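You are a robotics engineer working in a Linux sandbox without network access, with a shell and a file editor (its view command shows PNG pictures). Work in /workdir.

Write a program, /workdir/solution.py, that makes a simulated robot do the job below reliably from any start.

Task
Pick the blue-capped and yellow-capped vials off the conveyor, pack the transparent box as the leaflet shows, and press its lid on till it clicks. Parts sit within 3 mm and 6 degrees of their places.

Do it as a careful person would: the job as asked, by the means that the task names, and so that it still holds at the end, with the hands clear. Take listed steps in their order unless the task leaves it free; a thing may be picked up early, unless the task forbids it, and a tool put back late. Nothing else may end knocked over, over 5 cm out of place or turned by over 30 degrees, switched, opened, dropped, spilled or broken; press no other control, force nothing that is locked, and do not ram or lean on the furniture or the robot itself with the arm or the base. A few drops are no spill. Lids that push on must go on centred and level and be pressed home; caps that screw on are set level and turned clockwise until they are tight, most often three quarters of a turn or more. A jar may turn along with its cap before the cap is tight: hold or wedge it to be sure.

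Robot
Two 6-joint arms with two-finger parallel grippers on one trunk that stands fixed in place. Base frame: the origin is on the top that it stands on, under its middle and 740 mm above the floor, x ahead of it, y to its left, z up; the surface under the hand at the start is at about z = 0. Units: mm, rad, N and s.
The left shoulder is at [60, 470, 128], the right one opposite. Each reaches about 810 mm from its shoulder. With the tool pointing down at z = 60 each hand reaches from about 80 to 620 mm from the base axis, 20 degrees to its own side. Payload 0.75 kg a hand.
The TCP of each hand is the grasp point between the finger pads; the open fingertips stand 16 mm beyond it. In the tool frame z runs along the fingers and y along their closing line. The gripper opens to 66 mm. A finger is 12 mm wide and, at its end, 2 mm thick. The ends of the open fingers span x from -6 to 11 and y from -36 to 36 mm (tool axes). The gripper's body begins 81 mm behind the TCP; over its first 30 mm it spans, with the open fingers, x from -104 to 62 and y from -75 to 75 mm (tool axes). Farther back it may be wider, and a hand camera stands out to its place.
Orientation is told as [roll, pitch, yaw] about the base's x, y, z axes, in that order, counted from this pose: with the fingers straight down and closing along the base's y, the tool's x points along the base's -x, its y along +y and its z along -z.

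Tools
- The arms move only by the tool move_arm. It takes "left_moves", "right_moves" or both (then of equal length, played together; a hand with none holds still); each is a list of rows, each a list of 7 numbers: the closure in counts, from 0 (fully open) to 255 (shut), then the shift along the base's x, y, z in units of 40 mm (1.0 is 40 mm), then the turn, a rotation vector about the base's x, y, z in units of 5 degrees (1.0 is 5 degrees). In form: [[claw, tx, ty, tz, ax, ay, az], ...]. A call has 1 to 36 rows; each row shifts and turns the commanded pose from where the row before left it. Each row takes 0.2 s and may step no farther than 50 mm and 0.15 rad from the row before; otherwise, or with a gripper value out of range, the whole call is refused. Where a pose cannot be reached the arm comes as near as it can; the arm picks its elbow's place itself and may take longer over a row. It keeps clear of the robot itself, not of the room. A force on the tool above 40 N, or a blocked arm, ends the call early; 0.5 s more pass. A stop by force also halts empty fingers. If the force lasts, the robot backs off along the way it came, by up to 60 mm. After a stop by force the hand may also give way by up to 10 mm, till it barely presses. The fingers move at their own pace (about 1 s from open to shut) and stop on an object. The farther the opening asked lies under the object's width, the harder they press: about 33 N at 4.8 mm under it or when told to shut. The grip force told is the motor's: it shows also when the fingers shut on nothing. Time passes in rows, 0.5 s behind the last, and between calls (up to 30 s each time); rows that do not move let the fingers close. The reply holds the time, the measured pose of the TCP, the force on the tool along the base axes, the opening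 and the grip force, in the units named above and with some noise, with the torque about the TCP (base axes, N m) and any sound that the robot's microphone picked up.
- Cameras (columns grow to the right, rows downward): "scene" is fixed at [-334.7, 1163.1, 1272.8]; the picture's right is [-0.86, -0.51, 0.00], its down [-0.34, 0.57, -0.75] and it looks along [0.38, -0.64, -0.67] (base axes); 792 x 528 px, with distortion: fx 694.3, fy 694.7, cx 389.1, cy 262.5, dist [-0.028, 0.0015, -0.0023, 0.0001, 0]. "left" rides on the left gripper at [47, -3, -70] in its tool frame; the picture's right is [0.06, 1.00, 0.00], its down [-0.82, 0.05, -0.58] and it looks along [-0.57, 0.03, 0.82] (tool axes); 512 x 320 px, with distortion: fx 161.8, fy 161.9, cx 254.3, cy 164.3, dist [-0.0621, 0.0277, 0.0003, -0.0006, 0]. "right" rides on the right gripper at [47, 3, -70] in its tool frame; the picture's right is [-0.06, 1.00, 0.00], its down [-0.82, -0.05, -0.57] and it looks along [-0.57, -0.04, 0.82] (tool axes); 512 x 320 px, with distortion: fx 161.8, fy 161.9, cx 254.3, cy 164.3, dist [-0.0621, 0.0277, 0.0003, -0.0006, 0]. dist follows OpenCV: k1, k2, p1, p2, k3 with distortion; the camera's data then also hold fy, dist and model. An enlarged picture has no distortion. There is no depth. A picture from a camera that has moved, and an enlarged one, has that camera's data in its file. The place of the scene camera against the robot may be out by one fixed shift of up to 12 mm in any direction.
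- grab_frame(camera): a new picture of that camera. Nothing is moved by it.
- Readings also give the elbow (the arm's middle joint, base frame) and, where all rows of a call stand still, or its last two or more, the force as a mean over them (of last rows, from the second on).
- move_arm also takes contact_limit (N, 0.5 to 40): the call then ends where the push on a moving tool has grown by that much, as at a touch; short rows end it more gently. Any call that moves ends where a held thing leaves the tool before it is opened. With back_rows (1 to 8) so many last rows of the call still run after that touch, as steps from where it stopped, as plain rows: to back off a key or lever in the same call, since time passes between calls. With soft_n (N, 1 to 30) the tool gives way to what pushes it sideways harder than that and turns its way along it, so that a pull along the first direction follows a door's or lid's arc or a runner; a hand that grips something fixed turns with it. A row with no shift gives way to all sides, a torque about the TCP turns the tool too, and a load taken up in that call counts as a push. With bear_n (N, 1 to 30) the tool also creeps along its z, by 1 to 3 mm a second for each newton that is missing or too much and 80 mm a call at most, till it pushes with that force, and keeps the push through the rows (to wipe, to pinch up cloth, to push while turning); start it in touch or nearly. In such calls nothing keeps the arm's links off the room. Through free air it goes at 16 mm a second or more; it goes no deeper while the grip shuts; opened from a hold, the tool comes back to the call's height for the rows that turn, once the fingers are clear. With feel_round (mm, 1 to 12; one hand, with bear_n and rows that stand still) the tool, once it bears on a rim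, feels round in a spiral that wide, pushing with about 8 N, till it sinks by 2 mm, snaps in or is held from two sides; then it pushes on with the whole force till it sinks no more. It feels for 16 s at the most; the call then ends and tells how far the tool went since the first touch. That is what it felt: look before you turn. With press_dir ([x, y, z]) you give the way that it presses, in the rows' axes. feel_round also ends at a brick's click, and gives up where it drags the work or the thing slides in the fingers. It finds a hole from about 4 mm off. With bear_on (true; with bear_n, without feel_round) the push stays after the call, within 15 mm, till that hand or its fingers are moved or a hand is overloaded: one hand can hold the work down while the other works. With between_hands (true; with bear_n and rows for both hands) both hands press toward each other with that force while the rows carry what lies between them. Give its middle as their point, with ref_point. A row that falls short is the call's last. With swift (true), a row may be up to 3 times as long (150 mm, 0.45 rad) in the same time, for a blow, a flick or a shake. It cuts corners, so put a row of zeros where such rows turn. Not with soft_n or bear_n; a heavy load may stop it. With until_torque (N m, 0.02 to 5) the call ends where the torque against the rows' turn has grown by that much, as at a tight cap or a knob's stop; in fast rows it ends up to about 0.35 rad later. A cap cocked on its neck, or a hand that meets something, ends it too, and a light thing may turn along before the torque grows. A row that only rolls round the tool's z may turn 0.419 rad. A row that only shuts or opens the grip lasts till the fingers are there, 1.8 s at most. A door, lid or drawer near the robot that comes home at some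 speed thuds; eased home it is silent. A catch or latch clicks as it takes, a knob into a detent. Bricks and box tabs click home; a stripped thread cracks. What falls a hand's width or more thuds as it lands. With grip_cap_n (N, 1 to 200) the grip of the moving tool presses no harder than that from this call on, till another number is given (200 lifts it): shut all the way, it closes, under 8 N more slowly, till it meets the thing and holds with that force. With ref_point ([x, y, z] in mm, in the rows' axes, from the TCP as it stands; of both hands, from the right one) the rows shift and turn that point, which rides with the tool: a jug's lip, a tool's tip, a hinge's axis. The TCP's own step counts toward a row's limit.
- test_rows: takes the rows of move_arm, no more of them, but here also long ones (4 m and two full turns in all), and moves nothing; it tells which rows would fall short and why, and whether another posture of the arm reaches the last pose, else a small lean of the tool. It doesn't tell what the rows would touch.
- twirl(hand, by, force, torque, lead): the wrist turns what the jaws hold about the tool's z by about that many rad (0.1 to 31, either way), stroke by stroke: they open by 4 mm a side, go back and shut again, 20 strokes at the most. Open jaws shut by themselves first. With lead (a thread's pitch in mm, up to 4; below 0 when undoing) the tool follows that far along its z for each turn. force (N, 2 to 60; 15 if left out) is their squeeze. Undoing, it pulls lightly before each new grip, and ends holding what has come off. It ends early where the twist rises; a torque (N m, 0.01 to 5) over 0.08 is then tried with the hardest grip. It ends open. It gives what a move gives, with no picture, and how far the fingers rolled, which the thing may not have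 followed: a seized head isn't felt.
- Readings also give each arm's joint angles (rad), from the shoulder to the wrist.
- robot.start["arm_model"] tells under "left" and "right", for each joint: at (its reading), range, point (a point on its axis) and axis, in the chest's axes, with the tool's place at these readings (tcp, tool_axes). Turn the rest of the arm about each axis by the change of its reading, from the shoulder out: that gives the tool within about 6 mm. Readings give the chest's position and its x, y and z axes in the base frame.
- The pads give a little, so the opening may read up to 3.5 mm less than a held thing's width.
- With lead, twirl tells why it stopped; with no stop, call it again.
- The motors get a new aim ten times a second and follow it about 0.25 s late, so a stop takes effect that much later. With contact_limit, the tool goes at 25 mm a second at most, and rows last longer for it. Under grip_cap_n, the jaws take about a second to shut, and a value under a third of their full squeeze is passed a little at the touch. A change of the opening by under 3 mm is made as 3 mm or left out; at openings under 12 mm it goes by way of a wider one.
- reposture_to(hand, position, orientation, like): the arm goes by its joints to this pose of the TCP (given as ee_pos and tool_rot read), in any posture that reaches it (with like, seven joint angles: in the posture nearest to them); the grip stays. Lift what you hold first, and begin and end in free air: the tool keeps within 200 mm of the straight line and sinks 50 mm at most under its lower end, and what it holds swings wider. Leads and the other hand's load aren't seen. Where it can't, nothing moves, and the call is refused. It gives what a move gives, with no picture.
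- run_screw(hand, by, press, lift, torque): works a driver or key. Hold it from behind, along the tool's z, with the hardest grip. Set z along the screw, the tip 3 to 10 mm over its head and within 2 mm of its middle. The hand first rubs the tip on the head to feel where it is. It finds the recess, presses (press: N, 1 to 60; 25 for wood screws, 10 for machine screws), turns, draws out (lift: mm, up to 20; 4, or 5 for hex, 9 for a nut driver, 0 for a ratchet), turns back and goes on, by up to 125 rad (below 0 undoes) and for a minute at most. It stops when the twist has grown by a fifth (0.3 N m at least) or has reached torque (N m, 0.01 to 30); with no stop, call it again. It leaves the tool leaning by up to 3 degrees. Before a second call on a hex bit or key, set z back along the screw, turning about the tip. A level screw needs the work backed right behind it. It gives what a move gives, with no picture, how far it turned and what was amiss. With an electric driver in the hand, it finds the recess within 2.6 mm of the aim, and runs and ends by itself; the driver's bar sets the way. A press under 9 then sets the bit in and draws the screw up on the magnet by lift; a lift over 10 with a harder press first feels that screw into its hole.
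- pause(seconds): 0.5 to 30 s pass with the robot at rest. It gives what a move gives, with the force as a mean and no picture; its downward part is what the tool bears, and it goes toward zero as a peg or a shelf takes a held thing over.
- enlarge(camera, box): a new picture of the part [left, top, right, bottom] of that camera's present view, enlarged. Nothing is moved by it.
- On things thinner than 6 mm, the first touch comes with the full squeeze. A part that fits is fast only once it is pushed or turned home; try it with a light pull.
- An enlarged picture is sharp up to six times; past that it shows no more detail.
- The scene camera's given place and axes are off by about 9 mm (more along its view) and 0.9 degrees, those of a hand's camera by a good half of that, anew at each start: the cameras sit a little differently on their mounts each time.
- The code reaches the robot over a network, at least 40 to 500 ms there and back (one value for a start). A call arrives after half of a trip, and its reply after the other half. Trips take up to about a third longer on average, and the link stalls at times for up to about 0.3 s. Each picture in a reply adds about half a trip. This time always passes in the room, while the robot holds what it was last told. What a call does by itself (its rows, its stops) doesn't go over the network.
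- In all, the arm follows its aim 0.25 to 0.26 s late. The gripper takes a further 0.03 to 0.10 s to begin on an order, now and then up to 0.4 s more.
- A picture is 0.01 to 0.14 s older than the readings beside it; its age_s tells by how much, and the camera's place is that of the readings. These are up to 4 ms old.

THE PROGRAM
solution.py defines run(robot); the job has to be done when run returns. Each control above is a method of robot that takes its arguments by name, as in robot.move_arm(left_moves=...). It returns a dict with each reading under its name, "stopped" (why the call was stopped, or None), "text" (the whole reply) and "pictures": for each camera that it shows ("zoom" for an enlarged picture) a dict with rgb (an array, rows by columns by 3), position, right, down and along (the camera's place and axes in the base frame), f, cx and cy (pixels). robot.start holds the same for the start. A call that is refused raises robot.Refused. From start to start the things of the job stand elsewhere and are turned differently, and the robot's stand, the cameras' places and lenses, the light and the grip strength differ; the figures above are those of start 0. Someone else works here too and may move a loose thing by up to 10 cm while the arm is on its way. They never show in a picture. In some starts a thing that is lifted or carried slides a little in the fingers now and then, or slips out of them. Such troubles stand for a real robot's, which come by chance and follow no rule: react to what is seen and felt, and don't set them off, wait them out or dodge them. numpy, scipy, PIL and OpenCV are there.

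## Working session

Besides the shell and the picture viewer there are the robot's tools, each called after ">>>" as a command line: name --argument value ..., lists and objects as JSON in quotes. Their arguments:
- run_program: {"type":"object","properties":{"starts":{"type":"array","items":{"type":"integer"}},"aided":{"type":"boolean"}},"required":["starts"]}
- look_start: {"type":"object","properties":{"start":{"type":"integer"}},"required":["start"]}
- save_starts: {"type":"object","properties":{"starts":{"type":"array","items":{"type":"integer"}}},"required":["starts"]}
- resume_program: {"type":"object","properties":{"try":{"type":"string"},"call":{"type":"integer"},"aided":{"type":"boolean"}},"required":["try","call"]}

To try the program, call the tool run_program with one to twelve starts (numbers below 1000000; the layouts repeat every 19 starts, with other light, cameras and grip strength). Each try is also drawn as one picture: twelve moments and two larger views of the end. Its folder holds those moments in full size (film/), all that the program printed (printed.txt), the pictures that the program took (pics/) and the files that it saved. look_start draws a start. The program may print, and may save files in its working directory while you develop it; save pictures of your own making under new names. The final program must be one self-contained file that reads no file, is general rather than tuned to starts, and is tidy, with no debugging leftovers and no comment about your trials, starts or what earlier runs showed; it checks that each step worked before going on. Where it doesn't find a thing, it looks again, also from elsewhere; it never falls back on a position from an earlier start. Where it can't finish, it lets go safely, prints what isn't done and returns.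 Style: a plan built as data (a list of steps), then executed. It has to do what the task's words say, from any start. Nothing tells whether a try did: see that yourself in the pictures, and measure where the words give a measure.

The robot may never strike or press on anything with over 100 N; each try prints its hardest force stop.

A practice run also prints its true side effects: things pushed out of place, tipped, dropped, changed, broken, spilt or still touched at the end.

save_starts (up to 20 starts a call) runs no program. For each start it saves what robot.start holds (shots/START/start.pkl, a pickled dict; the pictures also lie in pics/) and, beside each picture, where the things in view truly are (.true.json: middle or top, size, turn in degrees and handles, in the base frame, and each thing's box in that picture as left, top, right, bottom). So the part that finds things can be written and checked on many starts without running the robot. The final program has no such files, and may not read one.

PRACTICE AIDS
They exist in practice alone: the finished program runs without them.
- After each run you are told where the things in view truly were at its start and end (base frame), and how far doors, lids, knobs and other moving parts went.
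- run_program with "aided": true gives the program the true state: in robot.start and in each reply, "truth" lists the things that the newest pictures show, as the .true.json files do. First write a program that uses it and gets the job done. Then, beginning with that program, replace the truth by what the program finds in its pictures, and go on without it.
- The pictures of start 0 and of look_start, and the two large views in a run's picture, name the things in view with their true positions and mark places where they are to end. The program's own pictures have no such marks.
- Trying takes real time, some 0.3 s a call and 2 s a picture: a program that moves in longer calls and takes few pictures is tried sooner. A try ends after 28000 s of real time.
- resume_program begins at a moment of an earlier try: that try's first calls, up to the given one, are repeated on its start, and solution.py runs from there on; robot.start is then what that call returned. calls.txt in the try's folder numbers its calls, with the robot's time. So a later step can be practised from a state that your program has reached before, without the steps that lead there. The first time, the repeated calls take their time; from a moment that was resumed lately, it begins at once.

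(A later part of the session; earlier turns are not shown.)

>>> run_program --starts '[612,613,614,615,616,617,618,619,620,621,622,623]' --aided false

```text
start 612: the program ran to its end; ended at 690 s after 447 calls; force stops 0; side effects: none; picture: runs/044_start612/film.png
truly, at the start (base frame, mm): vial insert middle [198.0, 255.0, 19.0], turned 95.0 degrees; blue-capped sample vial middle [439.0, 355.0, 74.0], turned -102.0 degrees; blue-capped sample vial middle [426.0, 276.0, 74.0], turned -102.0 degrees; yellow-capped solvent vial middle [439.0, 202.0, 74.0], turned 127.0 degrees; blue-capped sample vial middle [432.0, 152.0, 74.0], turned -117.0 degrees; blue-capped sample vial middle [435.0, 95.0, 74.0], turned -50.0 degrees; yellow-capped solvent vial middle [429.0, 33.0, 74.0], turned -91.0 degrees; blue-capped sample vial middle [426.0, -26.0, 74.0], turned -84.0 degrees; blue-capped sample vial middle [421.0, -129.0, 74.0], turned 150.0 degrees; yellow-capped solvent vial middle [434.0, -207.0, 74.0], turned -138.0 degrees; blue-capped sample vial middle [423.0, -268.0, 74.0], turned -91.0 degrees; blue-capped sample vial middle [427.0, -325.0, 74.0], turned -108.0 degrees; yellow-capped solvent vial middle [428.0, -387.0, 74.0], turned -125.0 degrees; desiccant canister middle [149.0, 15.0, 16.0], turned -5.0 degrees; transparent lid middle [257.0, -308.0, 16.0], turned 10.0 degrees; red-capped sample vial middle [434.0, -84.0, 74.0], turned -134.0 degrees
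truly, at the end (base frame, mm): vial insert middle [275.0, -24.0, 23.0], turned 90.0 degrees; blue-capped sample vial middle [233.0, 63.0, 31.0], turned -85.0 degrees; blue-capped sample vial middle [234.0, 21.0, 31.0], turned -71.0 degrees; yellow-capped solvent vial middle [274.0, 21.0, 31.0], turned 97.0 degrees; blue-capped sample vial middle [316.0, 62.0, 31.0], turned -146.0 degrees; blue-capped sample vial middle [315.0, 22.0, 31.0], turned -35.0 degrees; yellow-capped solvent vial middle [275.0, 63.0, 31.0], turned -135.0 degrees; blue-capped sample vial middle [232.0, -111.0, 31.0], turned -129.0 degrees; blue-capped sample vial middle [233.0, -69.0, 31.0], turned 105.0 degrees; yellow-capped solvent vial middle [275.0, -69.0, 31.0], turned -108.0 degrees; blue-capped sample vial middle [315.0, -111.0, 31.0], turned -31.0 degrees; blue-capped sample vial middle [315.0, -70.0, 31.0], turned -92.0 degrees; yellow-capped solvent vial middle [274.0, -111.0, 31.0], turned -65.0 degrees; desiccant canister middle [275.0, -24.0, 38.0], turned -20.0 degrees; transparent lid middle [276.0, -24.0, 72.0], turned 90.0 degrees

start 613: the program ran to its end; ended at 736 s after 446 calls; force stops 0; side effects: none; picture: runs/044_start613/film.png
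truly, at the start (base frame, mm): vial insert middle [161.0, 272.0, 19.0], turned -50.0 degrees; blue-capped sample vial middle [433.0, 333.0, 74.0], turned -88.0 degrees; blue-capped sample vial middle [426.0, 276.0, 74.0], turned -102.0 degrees; yellow-capped solvent vial middle [426.0, 379.0, 74.0], turned -57.0 degrees; blue-capped sample vial middle [432.0, 152.0, 74.0], turned -117.0 degrees; blue-capped sample vial middle [435.0, 95.0, 74.0], turned -50.0 degrees; yellow-capped solvent vial middle [429.0, 33.0, 74.0], turned -91.0 degrees; blue-capped sample vial middle [426.0, -26.0, 74.0], turned -84.0 degrees; blue-capped sample vial middle [434.0, -146.0, 74.0], turned -117.0 degrees; yellow-capped solvent vial middle [434.0, -207.0, 74.0], turned -138.0 degrees; blue-capped sample vial middle [425.0, -266.0, 74.0], turned -90.0 degrees; blue-capped sample vial middle [430.0, -342.0, 74.0], turned -79.0 degrees; yellow-capped solvent vial middle [428.0, -387.0, 74.0], turned -125.0 degrees; desiccant canister middle [115.0, -60.0, 16.0], turned 31.0 degrees; transparent lid middle [258.0, -425.0, 16.0], turned -97.0 degrees; red-capped sample vial middle [434.0, -84.0, 74.0], turned -134.0 degrees
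truly, at the end (base frame, mm): vial insert middle [273.0, -26.0, 23.0], turned -90.0 degrees; blue-capped sample vial middle [314.0, 60.0, 31.0], turned -150.0 degrees; blue-capped sample vial middle [232.0, 20.0, 31.0], turned -87.0 degrees; yellow-capped solvent vial middle [274.0, 18.0, 31.0], turned -101.0 degrees; blue-capped sample vial middle [231.0, 61.0, 31.0], turned -162.0 degrees; blue-capped sample vial middle [314.0, 20.0, 31.0], turned -35.0 degrees; yellow-capped solvent vial middle [273.0, 60.0, 31.0], turned -136.0 degrees; blue-capped sample vial middle [313.0, -71.0, 31.0], turned -99.0 degrees; blue-capped sample vial middle [231.0, -112.0, 31.0], turned -166.0 degrees; yellow-capped solvent vial middle [272.0, -113.0, 31.0], turned -93.0 degrees; blue-capped sample vial middle [231.0, -71.0, 31.0], turned -105.0 degrees; blue-capped sample vial middle [313.0, -113.0, 31.0], turned -20.0 degrees; yellow-capped solvent vial middle [272.0, -72.0, 31.0], turned -64.0 degrees; desiccant canister middle [273.0, -27.0, 38.0], turned 16.0 degrees; transparent lid middle [274.0, -24.0, 72.0], turned -90.0 degrees; red-capped sample vial middle [434.0, -84.0, 74.0], turned -134.0 degrees

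start 614: the program ran to its end; ended at 734 s after 442 calls; force stops 0; side effects: none; picture: runs/044_start614/film.png
truly, at the start (base frame, mm): vial insert middle [68.0, 266.0, 19.0], turned -31.0 degrees; blue-capped sample vial middle [339.0, 408.0, 74.0], turned 121.0 degrees; blue-capped sample vial middle [331.0, 160.0, 74.0], turned -161.0 degrees; yellow-capped solvent vial middle [325.0, 215.0, 74.0], turned -135.0 degrees; blue-capped sample vial middle [320.0, 346.0, 74.0], turned -20.0 degrees; blue-capped sample vial middle [335.0, 95.0, 74.0], turned -50.0 degrees; yellow-capped solvent vial middle [329.0, 33.0, 74.0], turned -91.0 degrees; blue-capped sample vial middle [326.0, -26.0, 74.0], turned -84.0 degrees; blue-capped sample vial middle [339.0, -154.0, 74.0], turned 33.0 degrees; yellow-capped solvent vial middle [334.0, -207.0, 74.0], turned -138.0 degrees; blue-capped sample vial middle [325.0, -266.0, 74.0], turned -90.0 degrees; blue-capped sample vial middle [327.0, -325.0, 74.0], turned -108.0 degrees; yellow-capped solvent vial middle [328.0, -387.0, 74.0], turned -125.0 degrees; desiccant canister middle [432.0, -135.0, 16.0], turned 109.0 degrees; transparent lid middle [104.0, -279.0, 16.0], turned -3.0 degrees; red-capped sample vial middle [334.0, -84.0, 74.0], turned -134.0 degrees
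truly, at the end (base frame, mm): vial insert middle [175.0, -23.0, 23.0], turned -90.0 degrees; blue-capped sample vial middle [215.0, 64.0, 31.0], turned 47.0 degrees; blue-capped sample vial middle [134.0, 22.0, 31.0], turned -132.0 degrees; yellow-capped solvent vial middle [174.0, 63.0, 31.0], turned 180.0 degrees; blue-capped sample vial middle [133.0, 63.0, 31.0], turned -79.0 degrees; blue-capped sample vial middle [216.0, 22.0, 31.0], turned -19.0 degrees; yellow-capped solvent vial middle [174.0, 23.0, 31.0], turned -106.0 degrees; blue-capped sample vial middle [134.0, -110.0, 31.0], turned -39.0 degrees; blue-capped sample vial middle [216.0, -67.0, 31.0], turned -11.0 degrees; yellow-capped solvent vial middle [176.0, -108.0, 31.0], turned -108.0 degrees; blue-capped sample vial middle [135.0, -69.0, 31.0], turned -134.0 degrees; blue-capped sample vial middle [217.0, -110.0, 31.0], turned -48.0 degrees; yellow-capped solvent vial middle [176.0, -68.0, 31.0], turned -65.0 degrees; desiccant canister middle [175.0, -24.0, 38.0], turned -175.0 degrees; transparent lid middle [175.0, -24.0, 72.0], turned 90.0 degrees; red-capped sample vial middle [334.0, -84.0, 74.0], turned -134.0 degrees

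start 615: the program ran to its end; ended at 891 s after 554 calls; force stops 0; side effects: none; picture: runs/044_start615/film.png
truly, at the start (base frame, mm): vial insert middle [161.0, 274.0, 19.0], turned -144.0 degrees; blue-capped sample vial middle [335.0, 366.0, 74.0], turned 0.0 degrees; blue-capped sample vial middle [339.0, 291.0, 74.0], turned 116.0 degrees; yellow-capped solvent vial middle [325.0, 215.0, 74.0], turned -135.0 degrees; blue-capped sample vial middle [332.0, 152.0, 74.0], turned -117.0 degrees; blue-capped sample vial middle [335.0, 95.0, 74.0], turned -50.0 degrees; yellow-capped solvent vial middle [329.0, 33.0, 74.0], turned -91.0 degrees; blue-capped sample vial middle [328.0, -31.0, 74.0], turned -94.0 degrees; blue-capped sample vial middle [334.0, -146.0, 74.0], turned -117.0 degrees; yellow-capped solvent vial middle [334.0, -207.0, 74.0], turned -138.0 degrees; blue-capped sample vial middle [325.0, -266.0, 74.0], turned -90.0 degrees; blue-capped sample vial middle [327.0, -325.0, 74.0], turned -108.0 degrees; yellow-capped solvent vial middle [328.0, -387.0, 74.0], turned -125.0 degrees; desiccant canister middle [414.0, -354.0, 16.0], turned 123.0 degrees; transparent lid middle [205.0, -272.0, 16.0], turned 9.0 degrees; red-capped sample vial middle [334.0, -84.0, 74.0], turned -134.0 degrees
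truly, at the end (base frame, mm): vial insert middle [173.0, -27.0, 23.0], turned -90.0 degrees; blue-capped sample vial middle [131.0, 18.0, 31.0], turned -2.0 degrees; blue-capped sample vial middle [213.0, 60.0, 31.0], turned 71.0 degrees; yellow-capped solvent vial middle [172.0, 60.0, 31.0], turned 179.0 degrees; blue-capped sample vial middle [214.0, 19.0, 31.0], turned -72.0 degrees; blue-capped sample vial middle [131.0, 60.0, 31.0], turned -82.0 degrees; yellow-capped solvent vial middle [172.0, 19.0, 31.0], turned -107.0 degrees; blue-capped sample vial middle [131.0, -113.0, 31.0], turned -50.0 degrees; blue-capped sample vial middle [213.0, -72.0, 31.0], turned -133.0 degrees; yellow-capped solvent vial middle [173.0, -72.0, 31.0], turned -109.0 degrees; blue-capped sample vial middle [131.0, -72.0, 31.0], turned -106.0 degrees; blue-capped sample vial middle [214.0, -113.0, 31.0], turned -50.0 degrees; yellow-capped solvent vial middle [172.0, -113.0, 31.0], turned -66.0 degrees; desiccant canister middle [172.0, -27.0, 38.0], turned 138.0 degrees; transparent lid middle [174.0, -25.0, 72.0], turned 90.0 degrees; red-capped sample vial middle [334.0, -84.0, 74.0], turned -134.0 degrees
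put the desiccant into the middle of the insert: the desiccant does not go in

start 616: the program ran to its end; ended at 733 s after 450 calls; force stops 0; side effects: none; picture: runs/044_start616/film.png
truly, at the start (base frame, mm): vial insert middle [159.0, 291.0, 19.0], turned 29.0 degrees; blue-capped sample vial middle [385.0, 456.0, 74.0], turned 102.0 degrees; blue-capped sample vial middle [371.0, 352.0, 74.0], turned -156.0 degrees; yellow-capped solvent vial middle [390.0, 266.0, 74.0], turned 79.0 degrees; blue-capped sample vial middle [380.0, 407.0, 74.0], turned -15.0 degrees; blue-capped sample vial middle [385.0, 145.0, 74.0], turned -50.0 degrees; yellow-capped solvent vial middle [379.0, 83.0, 74.0], turned -91.0 degrees; blue-capped sample vial middle [376.0, 24.0, 74.0], turned -84.0 degrees; blue-capped sample vial middle [384.0, -96.0, 74.0], turned -117.0 degrees; yellow-capped solvent vial middle [389.0, -141.0, 74.0], turned 9.0 degrees; blue-capped sample vial middle [375.0, -203.0, 74.0], turned -88.0 degrees; blue-capped sample vial middle [377.0, -275.0, 74.0], turned -108.0 degrees; yellow-capped solvent vial middle [382.0, -395.0, 74.0], turned -83.0 degrees; desiccant canister middle [115.0, -69.0, 16.0], turned -60.0 degrees; transparent lid middle [106.0, -274.0, 16.0], turned -25.0 degrees; red-capped sample vial middle [384.0, -34.0, 74.0], turned -134.0 degrees
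truly, at the end (base frame, mm): vial insert middle [224.0, 26.0, 23.0], turned 90.0 degrees; blue-capped sample vial middle [182.0, 70.0, 31.0], turned 102.0 degrees; blue-capped sample vial middle [265.0, 113.0, 31.0], turned 129.0 degrees; yellow-capped solvent vial middle [223.0, 72.0, 31.0], turned 43.0 degrees; blue-capped sample vial middle [264.0, 71.0, 31.0], turned -24.0 degrees; blue-capped sample vial middle [183.0, 112.0, 31.0], turned -95.0 degrees; yellow-capped solvent vial middle [223.0, 112.0, 31.0], turned -136.0 degrees; blue-capped sample vial middle [182.0, -19.0, 31.0], turned -175.0 degrees; blue-capped sample vial middle [264.0, -60.0, 31.0], turned -87.0 degrees; yellow-capped solvent vial middle [223.0, -61.0, 31.0], turned 55.0 degrees; blue-capped sample vial middle [182.0, -60.0, 31.0], turned -132.0 degrees; blue-capped sample vial middle [264.0, -20.0, 31.0], turned -108.0 degrees; yellow-capped solvent vial middle [223.0, -19.0, 31.0], turned -24.0 degrees; desiccant canister middle [224.0, 25.0, 38.0], turned -60.0 degrees; transparent lid middle [225.0, 26.0, 72.0], turned -90.0 degrees

start 617: the program ran to its end; ended at 810 s after 477 calls; force stops 0; side effects: none; picture: runs/044_start617/film.png
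truly, at the start (base frame, mm): vial insert middle [182.0, 309.0, 19.0], turned -15.0 degrees; blue-capped sample vial middle [421.0, 423.0, 74.0], turned -124.0 degrees; blue-capped sample vial middle [435.0, 374.0, 74.0], turned -103.0 degrees; yellow-capped solvent vial middle [425.0, 316.0, 74.0], turned -135.0 degrees; blue-capped sample vial middle [432.0, 252.0, 74.0], turned -117.0 degrees; blue-capped sample vial middle [424.0, 470.0, 74.0], turned 94.0 degrees; yellow-capped solvent vial middle [429.0, 133.0, 74.0], turned -91.0 degrees; blue-capped sample vial middle [426.0, 74.0, 74.0], turned -84.0 degrees; blue-capped sample vial middle [435.0, -96.0, 74.0], turned 16.0 degrees; yellow-capped solvent vial middle [422.0, 178.0, 74.0], turned 35.0 degrees; blue-capped sample vial middle [425.0, -166.0, 74.0], turned -90.0 degrees; blue-capped sample vial middle [427.0, -225.0, 74.0], turned -108.0 degrees; yellow-capped solvent vial middle [429.0, -304.0, 74.0], turned 47.0 degrees; desiccant canister middle [139.0, 92.0, 16.0], turned -102.0 degrees; transparent lid middle [166.0, -270.0, 16.0], turned -55.0 degrees; red-capped sample vial middle [434.0, 16.0, 74.0], turned -134.0 degrees
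truly, at the end (base frame, mm): vial insert middle [274.0, 76.0, 23.0], turned -90.0 degrees; blue-capped sample vial middle [233.0, 163.0, 31.0], turned 161.0 degrees; blue-capped sample vial middle [232.0, 121.0, 31.0], turned -88.0 degrees; yellow-capped solvent vial middle [275.0, 121.0, 31.0], turned -166.0 degrees; blue-capped sample vial middle [316.0, 162.0, 31.0], turned -178.0 degrees; blue-capped sample vial middle [315.0, 120.0, 31.0], turned 63.0 degrees; yellow-capped solvent vial middle [275.0, 161.0, 31.0], turned -136.0 degrees; blue-capped sample vial middle [315.0, 30.0, 31.0], turned -70.0 degrees; blue-capped sample vial middle [232.0, 31.0, 31.0], turned -28.0 degrees; yellow-capped solvent vial middle [274.0, 30.0, 31.0], turned 19.0 degrees; blue-capped sample vial middle [313.0, -11.0, 31.0], turned -60.0 degrees; blue-capped sample vial middle [233.0, -10.0, 31.0], turned -138.0 degrees; yellow-capped solvent vial middle [273.0, -10.0, 31.0], turned 103.0 degrees; desiccant canister middle [273.0, 76.0, 38.0], turned -87.0 degrees; transparent lid middle [275.0, 75.0, 72.0], turned -90.0 degrees

start 618: the program ran to its end; ended at 949 s after 470 calls; force stops 0; side effects: none; picture: runs/044_start618/film.png
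truly, at the start (base frame, mm): vial insert middle [130.0, 285.0, 19.0], turned 149.0 degrees; blue-capped sample vial middle [322.0, 323.0, 74.0], turned 51.0 degrees; blue-capped sample vial middle [336.0, 374.0, 74.0], turned -55.0 degrees; yellow-capped solvent vial middle [325.0, 215.0, 74.0], turned -135.0 degrees; blue-capped sample vial middle [332.0, 152.0, 74.0], turned -117.0 degrees; blue-capped sample vial middle [335.0, 95.0, 74.0], turned -50.0 degrees; yellow-capped solvent vial middle [329.0, 33.0, 74.0], turned -91.0 degrees; blue-capped sample vial middle [328.0, -15.0, 74.0], turned -98.0 degrees; blue-capped sample vial middle [334.0, -146.0, 74.0], turned -117.0 degrees; yellow-capped solvent vial middle [334.0, -207.0, 74.0], turned -138.0 degrees; blue-capped sample vial middle [324.0, -254.0, 74.0], turned 2.0 degrees; blue-capped sample vial middle [330.0, -456.0, 74.0], turned -53.0 degrees; yellow-capped solvent vial middle [328.0, -387.0, 74.0], turned -125.0 degrees; desiccant canister middle [264.0, -179.0, 16.0], turned -143.0 degrees; transparent lid middle [92.0, -272.0, 16.0], turned -166.0 degrees; red-capped sample vial middle [334.0, -84.0, 74.0], turned -134.0 degrees
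truly, at the end (base frame, mm): vial insert middle [175.0, -24.0, 23.0], turned 90.0 degrees; blue-capped sample vial middle [217.0, 62.0, 31.0], turned -9.0 degrees; blue-capped sample vial middle [216.0, 21.0, 31.0], turned -85.0 degrees; yellow-capped solvent vial middle [176.0, 63.0, 31.0], turned 179.0 degrees; blue-capped sample vial middle [134.0, 22.0, 31.0], turned -73.0 degrees; blue-capped sample vial middle [134.0, 63.0, 31.0], turned -81.0 degrees; yellow-capped solvent vial middle [175.0, 21.0, 31.0], turned -106.0 degrees; blue-capped sample vial middle [134.0, -110.0, 31.0], turned -54.0 degrees; blue-capped sample vial middle [215.0, -70.0, 31.0], turned -133.0 degrees; yellow-capped solvent vial middle [175.0, -110.0, 31.0], turned -109.0 degrees; blue-capped sample vial middle [133.0, -69.0, 31.0], turned -44.0 degrees; blue-capped sample vial middle [215.0, -111.0, 31.0], turned 21.0 degrees; yellow-capped solvent vial middle [174.0, -69.0, 31.0], turned -66.0 degrees; desiccant canister middle [175.0, -25.0, 38.0], turned -130.0 degrees; transparent lid middle [174.0, -24.0, 72.0], turned -90.0 degrees; red-capped sample vial middle [334.0, -84.0, 74.0], turned -134.0 degrees
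put the desiccant into the middle of the insert: the desiccant is no longer where it was

start 619: the program ran to its end; ended at 736 s after 459 calls; force stops 0; side effects: none; picture: runs/044_start619/film.png
truly, at the start (base frame, mm): vial insert middle [195.0, 297.0, 19.0], turned 10.0 degrees; blue-capped sample vial middle [436.0, 406.0, 74.0], turned -88.0 degrees; blue-capped sample vial middle [439.0, 324.0, 74.0], turned 95.0 degrees; yellow-capped solvent vial middle [425.0, 266.0, 74.0], turned -135.0 degrees; blue-capped sample vial middle [435.0, 222.0, 74.0], turned 2.0 degrees; blue-capped sample vial middle [435.0, 145.0, 74.0], turned -50.0 degrees; yellow-capped solvent vial middle [429.0, 83.0, 74.0], turned -91.0 degrees; blue-capped sample vial middle [425.0, 14.0, 74.0], turned -88.0 degrees; blue-capped sample vial middle [434.0, -96.0, 74.0], turned -117.0 degrees; yellow-capped solvent vial middle [434.0, -157.0, 74.0], turned -138.0 degrees; blue-capped sample vial middle [432.0, -222.0, 74.0], turned -90.0 degrees; blue-capped sample vial middle [431.0, -395.0, 74.0], turned -3.0 degrees; yellow-capped solvent vial middle [428.0, -337.0, 74.0], turned -125.0 degrees; desiccant canister middle [379.0, 32.0, 16.0], turned -115.0 degrees; transparent lid middle [143.0, -256.0, 16.0], turned -48.0 degrees; red-capped sample vial middle [434.0, -34.0, 74.0], turned -134.0 degrees
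truly, at the end (base frame, mm): vial insert middle [273.0, 25.0, 23.0], turned -90.0 degrees; blue-capped sample vial middle [313.0, 71.0, 31.0], turned -73.0 degrees; blue-capped sample vial middle [232.0, 112.0, 31.0], turned 20.0 degrees; yellow-capped solvent vial middle [272.0, 112.0, 31.0], turned -180.0 degrees; blue-capped sample vial middle [231.0, 70.0, 31.0], turned 18.0 degrees; blue-capped sample vial middle [313.0, 112.0, 31.0], turned -6.0 degrees; yellow-capped solvent vial middle [272.0, 71.0, 31.0], turned -105.0 degrees; blue-capped sample vial middle [314.0, -20.0, 31.0], turned -72.0 degrees; blue-capped sample vial middle [314.0, -60.0, 31.0], turned -176.0 degrees; yellow-capped solvent vial middle [273.0, -61.0, 31.0], turned -93.0 degrees; blue-capped sample vial middle [231.0, -61.0, 31.0], turned -30.0 degrees; blue-capped sample vial middle [231.0, -20.0, 31.0], turned -17.0 degrees; yellow-capped solvent vial middle [272.0, -20.0, 31.0], turned -84.0 degrees; desiccant canister middle [272.0, 25.0, 38.0], turned -175.0 degrees; transparent lid middle [274.0, 26.0, 72.0], turned -90.0 degrees

start 620: the program ran to its end; ended at 770 s after 463 calls; force stops 0; side effects: none; picture: runs/044_start620/film.png
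truly, at the start (base frame, mm): vial insert middle [274.0, 366.0, 19.0], turned -179.0 degrees; blue-capped sample vial middle [440.0, 397.0, 74.0], turned 173.0 degrees; blue-capped sample vial middle [428.0, 511.0, 74.0], turned -13.0 degrees; yellow-capped solvent vial middle [426.0, 315.0, 74.0], turned -135.0 degrees; blue-capped sample vial middle [425.0, 266.0, 74.0], turned 143.0 degrees; blue-capped sample vial middle [424.0, 205.0, 74.0], turned -52.0 degrees; yellow-capped solvent vial middle [429.0, 133.0, 74.0], turned -91.0 degrees; blue-capped sample vial middle [430.0, 90.0, 74.0], turned -82.0 degrees; blue-capped sample vial middle [434.0, -46.0, 74.0], turned -117.0 degrees; yellow-capped solvent vial middle [439.0, -363.0, 74.0], turned -120.0 degrees; blue-capped sample vial middle [429.0, -152.0, 74.0], turned -92.0 degrees; blue-capped sample vial middle [427.0, -225.0, 74.0], turned -108.0 degrees; yellow-capped solvent vial middle [428.0, -287.0, 74.0], turned -125.0 degrees; desiccant canister middle [522.0, -36.0, 16.0], turned 13.0 degrees; transparent lid middle [206.0, -254.0, 16.0], turned -166.0 degrees; red-capped sample vial middle [434.0, 16.0, 74.0], turned -134.0 degrees
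truly, at the end (base frame, mm): vial insert middle [273.0, 75.0, 23.0], turned 90.0 degrees; blue-capped sample vial middle [313.0, 162.0, 31.0], turned 98.0 degrees; blue-capped sample vial middle [231.0, 162.0, 31.0], turned -102.0 degrees; yellow-capped solvent vial middle [272.0, 119.0, 31.0], turned -163.0 degrees; blue-capped sample vial middle [313.0, 120.0, 31.0], turned 172.0 degrees; blue-capped sample vial middle [231.0, 120.0, 31.0], turned -37.0 degrees; yellow-capped solvent vial middle [272.0, 161.0, 31.0], turned -136.0 degrees; blue-capped sample vial middle [313.0, 30.0, 31.0], turned -67.0 degrees; blue-capped sample vial middle [313.0, -10.0, 31.0], turned -177.0 degrees; yellow-capped solvent vial middle [273.0, 29.0, 31.0], turned -75.0 degrees; blue-capped sample vial middle [231.0, 29.0, 31.0], turned -122.0 degrees; blue-capped sample vial middle [231.0, -12.0, 31.0], turned -33.0 degrees; yellow-capped solvent vial middle [272.0, -11.0, 31.0], turned -65.0 degrees; desiccant canister middle [273.0, 75.0, 38.0], turned 59.0 degrees; transparent lid middle [274.0, 75.0, 72.0], turned -90.0 degrees

start 621: the program ran to its end; ended at 829 s after 496 calls; force stops 0; side effects: none; picture: runs/044_start621/film.png
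truly, at the start (base frame, mm): vial insert middle [249.0, 356.0, 19.0], turned 177.0 degrees; blue-capped sample vial middle [429.0, 487.0, 74.0], turned -86.0 degrees; blue-capped sample vial middle [426.0, 376.0, 74.0], turned -102.0 degrees; yellow-capped solvent vial middle [426.0, 315.0, 74.0], turned -135.0 degrees; blue-capped sample vial middle [432.0, 252.0, 74.0], turned -117.0 degrees; blue-capped sample vial middle [424.0, 175.0, 74.0], turned 12.0 degrees; yellow-capped solvent vial middle [429.0, 133.0, 74.0], turned -91.0 degrees; blue-capped sample vial middle [426.0, 74.0, 74.0], turned -84.0 degrees; blue-capped sample vial middle [434.0, -46.0, 74.0], turned -117.0 degrees; yellow-capped solvent vial middle [434.0, -107.0, 74.0], turned -138.0 degrees; blue-capped sample vial middle [425.0, -166.0, 74.0], turned -90.0 degrees; blue-capped sample vial middle [427.0, -225.0, 74.0], turned -108.0 degrees; yellow-capped solvent vial middle [428.0, -287.0, 74.0], turned -125.0 degrees; desiccant canister middle [512.0, 13.0, 16.0], turned 154.0 degrees; transparent lid middle [120.0, -290.0, 16.0], turned -152.0 degrees; red-capped sample vial middle [434.0, 16.0, 74.0], turned -134.0 degrees
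truly, at the end (base frame, mm): vial insert middle [273.0, 76.0, 23.0], turned 90.0 degrees; blue-capped sample vial middle [231.0, 122.0, 31.0], turned -101.0 degrees; blue-capped sample vial middle [313.0, 122.0, 31.0], turned -101.0 degrees; yellow-capped solvent vial middle [272.0, 122.0, 31.0], turned -165.0 degrees; blue-capped sample vial middle [313.0, 162.0, 31.0], turned -177.0 degrees; blue-capped sample vial middle [231.0, 162.0, 31.0], turned 72.0 degrees; yellow-capped solvent vial middle [272.0, 163.0, 31.0], turned -136.0 degrees; blue-capped sample vial middle [314.0, 32.0, 31.0], turned -69.0 degrees; blue-capped sample vial middle [313.0, -9.0, 31.0], turned -86.0 degrees; yellow-capped solvent vial middle [273.0, 31.0, 31.0], turned -109.0 degrees; blue-capped sample vial middle [231.0, 30.0, 31.0], turned -135.0 degrees; blue-capped sample vial middle [231.0, -10.0, 31.0], turned -138.0 degrees; yellow-capped solvent vial middle [273.0, -10.0, 31.0], turned -65.0 degrees; desiccant canister middle [274.0, 76.0, 38.0], turned 154.0 degrees; transparent lid middle [274.0, 75.0, 72.0], turned 90.0 degrees

start 622: the program ran to its end; ended at 800 s after 456 calls; force stops 0; side effects: none; picture: runs/044_start622/film.png
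truly, at the start (base frame, mm): vial insert middle [41.0, 278.0, 19.0], turned -17.0 degrees; blue-capped sample vial middle [387.0, 398.0, 74.0], turned -91.0 degrees; blue-capped sample vial middle [387.0, 455.0, 74.0], turned -136.0 degrees; yellow-capped solvent vial middle [389.0, 280.0, 74.0], turned -79.0 degrees; blue-capped sample vial middle [382.0, 202.0, 74.0], turned -117.0 degrees; blue-capped sample vial middle [385.0, 145.0, 74.0], turned -50.0 degrees; yellow-capped solvent vial middle [372.0, 100.0, 74.0], turned -86.0 degrees; blue-capped sample vial middle [376.0, 43.0, 74.0], turned -85.0 degrees; blue-capped sample vial middle [384.0, -96.0, 74.0], turned -117.0 degrees; yellow-capped solvent vial middle [384.0, -157.0, 74.0], turned -138.0 degrees; blue-capped sample vial middle [380.0, -224.0, 74.0], turned -85.0 degrees; blue-capped sample vial middle [377.0, -275.0, 74.0], turned -108.0 degrees; yellow-capped solvent vial middle [372.0, -389.0, 74.0], turned -17.0 degrees; desiccant canister middle [425.0, -215.0, 16.0], turned 78.0 degrees; transparent lid middle [147.0, -254.0, 16.0], turned -93.0 degrees; red-capped sample vial middle [384.0, -34.0, 74.0], turned -134.0 degrees
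truly, at the end (base frame, mm): vial insert middle [224.0, 26.0, 23.0], turned 90.0 degrees; blue-capped sample vial middle [182.0, 72.0, 31.0], turned -92.0 degrees; blue-capped sample vial middle [264.0, 71.0, 31.0], turned -151.0 degrees; yellow-capped solvent vial middle [223.0, 72.0, 31.0], turned -110.0 degrees; blue-capped sample vial middle [264.0, 113.0, 31.0], turned -148.0 degrees; blue-capped sample vial middle [182.0, 113.0, 31.0], turned -97.0 degrees; yellow-capped solvent vial middle [225.0, 113.0, 31.0], turned -116.0 degrees; blue-capped sample vial middle [183.0, -18.0, 31.0], turned -176.0 degrees; blue-capped sample vial middle [264.0, -60.0, 31.0], turned -72.0 degrees; yellow-capped solvent vial middle [224.0, -19.0, 31.0], turned -109.0 degrees; blue-capped sample vial middle [183.0, -60.0, 31.0], turned -26.0 degrees; blue-capped sample vial middle [264.0, -20.0, 31.0], turned -108.0 degrees; yellow-capped solvent vial middle [223.0, -61.0, 31.0], turned 57.0 degrees; desiccant canister middle [225.0, 27.0, 38.0], turned -27.0 degrees; transparent lid middle [224.0, 26.0, 72.0], turned -90.0 degrees

start 623: the program ran to its end; ended at 821 s after 491 calls; force stops 0; side effects: none; picture: runs/044_start623/film.png
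truly, at the start (base frame, mm): vial insert middle [221.0, 541.0, 19.0], turned 80.0 degrees; blue-capped sample vial middle [426.0, 536.0, 74.0], turned 99.0 degrees; blue-capped sample vial middle [429.0, 411.0, 74.0], turned -95.0 degrees; yellow-capped solvent vial middle [426.0, 365.0, 74.0], turned -135.0 degrees; blue-capped sample vial middle [432.0, 302.0, 74.0], turned -117.0 degrees; blue-capped sample vial middle [439.0, 235.0, 74.0], turned -153.0 degrees; yellow-capped solvent vial middle [429.0, 183.0, 74.0], turned -91.0 degrees; blue-capped sample vial middle [425.0, 118.0, 74.0], turned -86.0 degrees; blue-capped sample vial middle [428.0, 22.0, 74.0], turned 83.0 degrees; yellow-capped solvent vial middle [434.0, -57.0, 74.0], turned -138.0 degrees; blue-capped sample vial middle [437.0, -114.0, 74.0], turned -89.0 degrees; blue-capped sample vial middle [427.0, -175.0, 74.0], turned -108.0 degrees; yellow-capped solvent vial middle [438.0, -290.0, 74.0], turned 137.0 degrees; desiccant canister middle [93.0, 148.0, 16.0], turned 2.0 degrees; transparent lid middle [136.0, -196.0, 16.0], turned -131.0 degrees; red-capped sample vial middle [434.0, 66.0, 74.0], turned -134.0 degrees
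truly, at the end (base frame, mm): vial insert middle [273.0, 127.0, 23.0], turned -90.0 degrees; blue-capped sample vial middle [314.0, 172.0, 31.0], turned 68.0 degrees; blue-capped sample vial middle [314.0, 214.0, 31.0], turned -155.0 degrees; yellow-capped solvent vial middle [272.0, 173.0, 31.0], turned 180.0 degrees; blue-capped sample vial middle [313.0, 82.0, 31.0], turned -115.0 degrees; blue-capped sample vial middle [231.0, 83.0, 31.0], turned -123.0 degrees; yellow-capped solvent vial middle [272.0, 214.0, 31.0], turned -120.0 degrees; blue-capped sample vial middle [231.0, 214.0, 31.0], turned -129.0 degrees; blue-capped sample vial middle [232.0, 173.0, 31.0], turned 39.0 degrees; yellow-capped solvent vial middle [273.0, 82.0, 31.0], turned -108.0 degrees; blue-capped sample vial middle [314.0, 40.0, 31.0], turned -58.0 degrees; blue-capped sample vial middle [231.0, 41.0, 31.0], turned -48.0 degrees; yellow-capped solvent vial middle [273.0, 41.0, 31.0], turned -163.0 degrees; desiccant canister middle [272.0, 128.0, 38.0], turned 33.0 degrees; transparent lid middle [274.0, 126.0, 72.0], turned -90.0 degrees; large transparent box middle [274.0, 126.0, 31.0], turned -90.0 degrees
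put the insert into the box: the insert is no longer where it was
```

View /workdir/runs/044_start615/film.png

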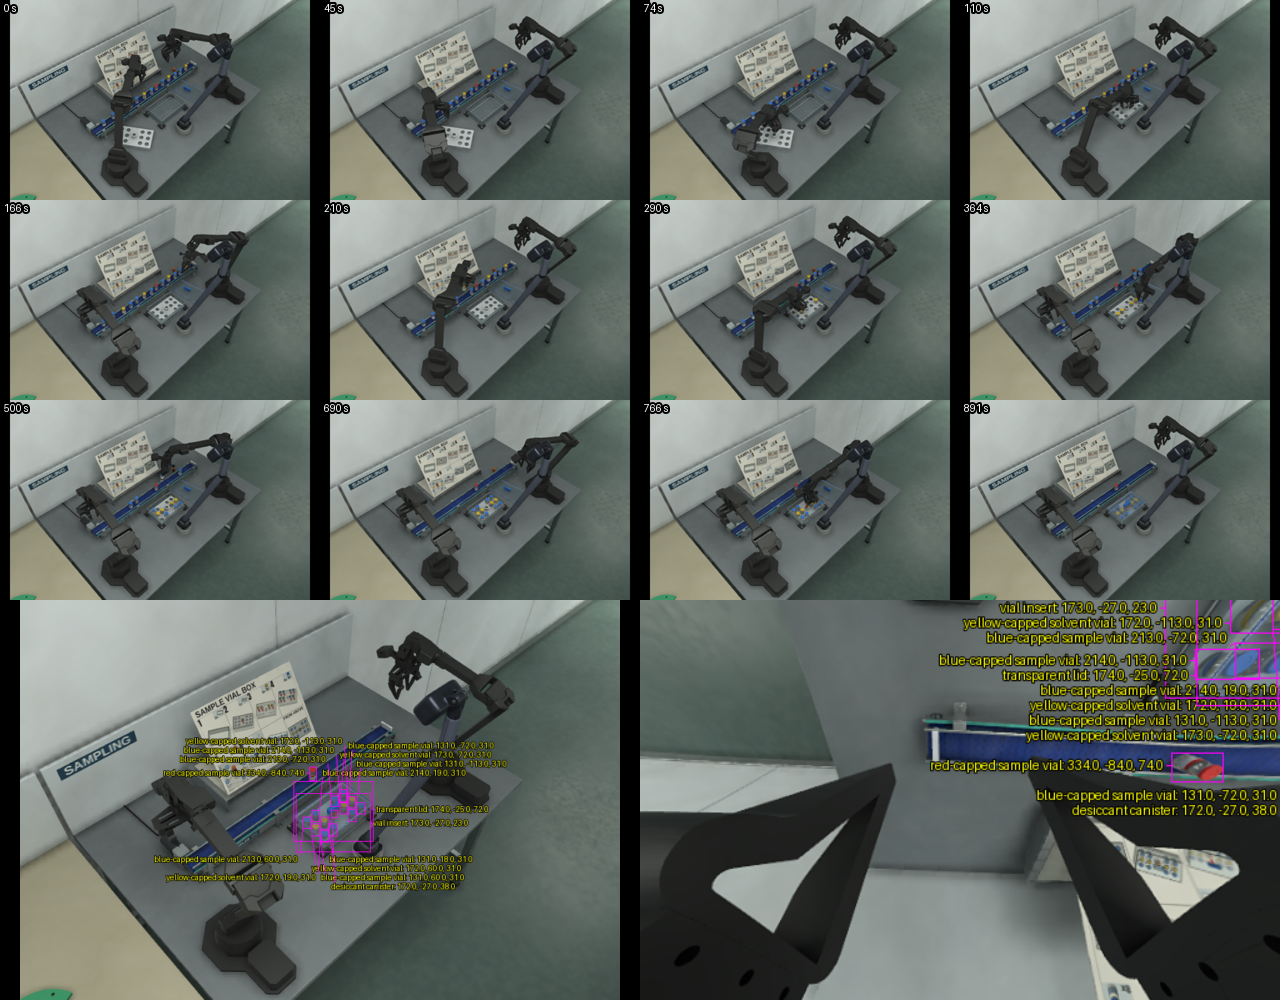

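```bash
cd /workdir && ls runs/044_start615 && cat runs/044_start615/printed.txt | cut -c1-300 | head; tail -150 runs/044_start615/calls.txt | cut -c1-170 | head -20; ls runs/044_start615/pics | tail -50 | head -30
```

```text
calls.txt
film
film.png
pics
printed.txt
solution.py
put the desiccant into the middle of the insert: the desiccant does not go in
405 652.3 s grab_frame
406 655.2 s move_arm
407 659.8 s move_arm
408 659.9 s grab_frame
409 662.3 s move_arm
410 662.4 s grab_frame
411 666.8 s move_arm
412 671.2 s move_arm
413 671.4 s grab_frame
414 674.8 s move_arm
415 674.9 s grab_frame
416 678.6 s move_arm
417 682.3 s move_arm
418 682.4 s grab_frame
419 686.3 s move_arm
420 689.5 s move_arm
421 689.6 s grab_frame
422 692.9 s move_arm
423 693.0 s grab_frame
424 696.2 s move_arm
514_zoom.json
514_zoom.png
519_zoom.json
519_zoom.png
523_zoom.json
523_zoom.png
525_zoom.json
525_zoom.png
530_zoom.json
530_zoom.png
534_zoom.json
534_zoom.png
536_zoom.json
536_zoom.png
541_zoom.json
541_zoom.png
545_zoom.json
545_zoom.png
551_right.json
551_right.png
555_zoom.json
555_zoom.png
562_zoom.json
562_zoom.png
565_zoom.json
565_zoom.png
567_zoom.json
567_zoom.png
570_zoom.json
570_zoom.png
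```

```bash
cd /workdir && python - <<'E'
import glob, cv2, numpy as np, os
fs=sorted(glob.glob('runs/044_start615/pics/*.png'))
fs=[f for f in fs if 455<=int(os.path.basename(f).split('_')[0])<=600]
print([os.path.basename(f) for f in fs])
ims=[]
for f in fs:
    im=cv2.resize(cv2.imread(f),(256,160))
    cv2.putText(im,os.path.basename(f)[:-4],(3,12),0,0.4,(0,255,255),1); ims.append(im)
while len(ims)%6: ims.append(0*ims[0])
cv2.imwrite('tmp/v615.png',np.vstack([np.hstack(ims[i:i+6]) for i in range(0,len(ims),6)]))
E
```

```text
['455_left.png', '457_left.png', '460_right.png', '462_right.png', '465_left.png', '469_right.png', '471_right.png', '474_zoom.png', '481_zoom.png', '484_zoom.png', '486_zoom.png', '489_zoom.png', '494_zoom.png', '496_zoom.png', '499_zoom.png', '503_zoom.png', '505_zoom.png', '508_zoom.png', '512_zoom.png', '514_zoom.png', '519_zoom.png', '523_zoom.png', '525_zoom.png', '530_zoom.png', '534_zoom.png', '536_zoom.png', '541_zoom.png', '545_zoom.png', '551_right.png', '555_zoom.png', '562_zoom.png', '565_zoom.png', '567_zoom.png', '570_zoom.png', '572_zoom.png', '575_zoom.png', '577_right.png', '580_right.png', '584_right.png', '590_right.png', '593_right.png', '595_right.png', '600_right.png']
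```

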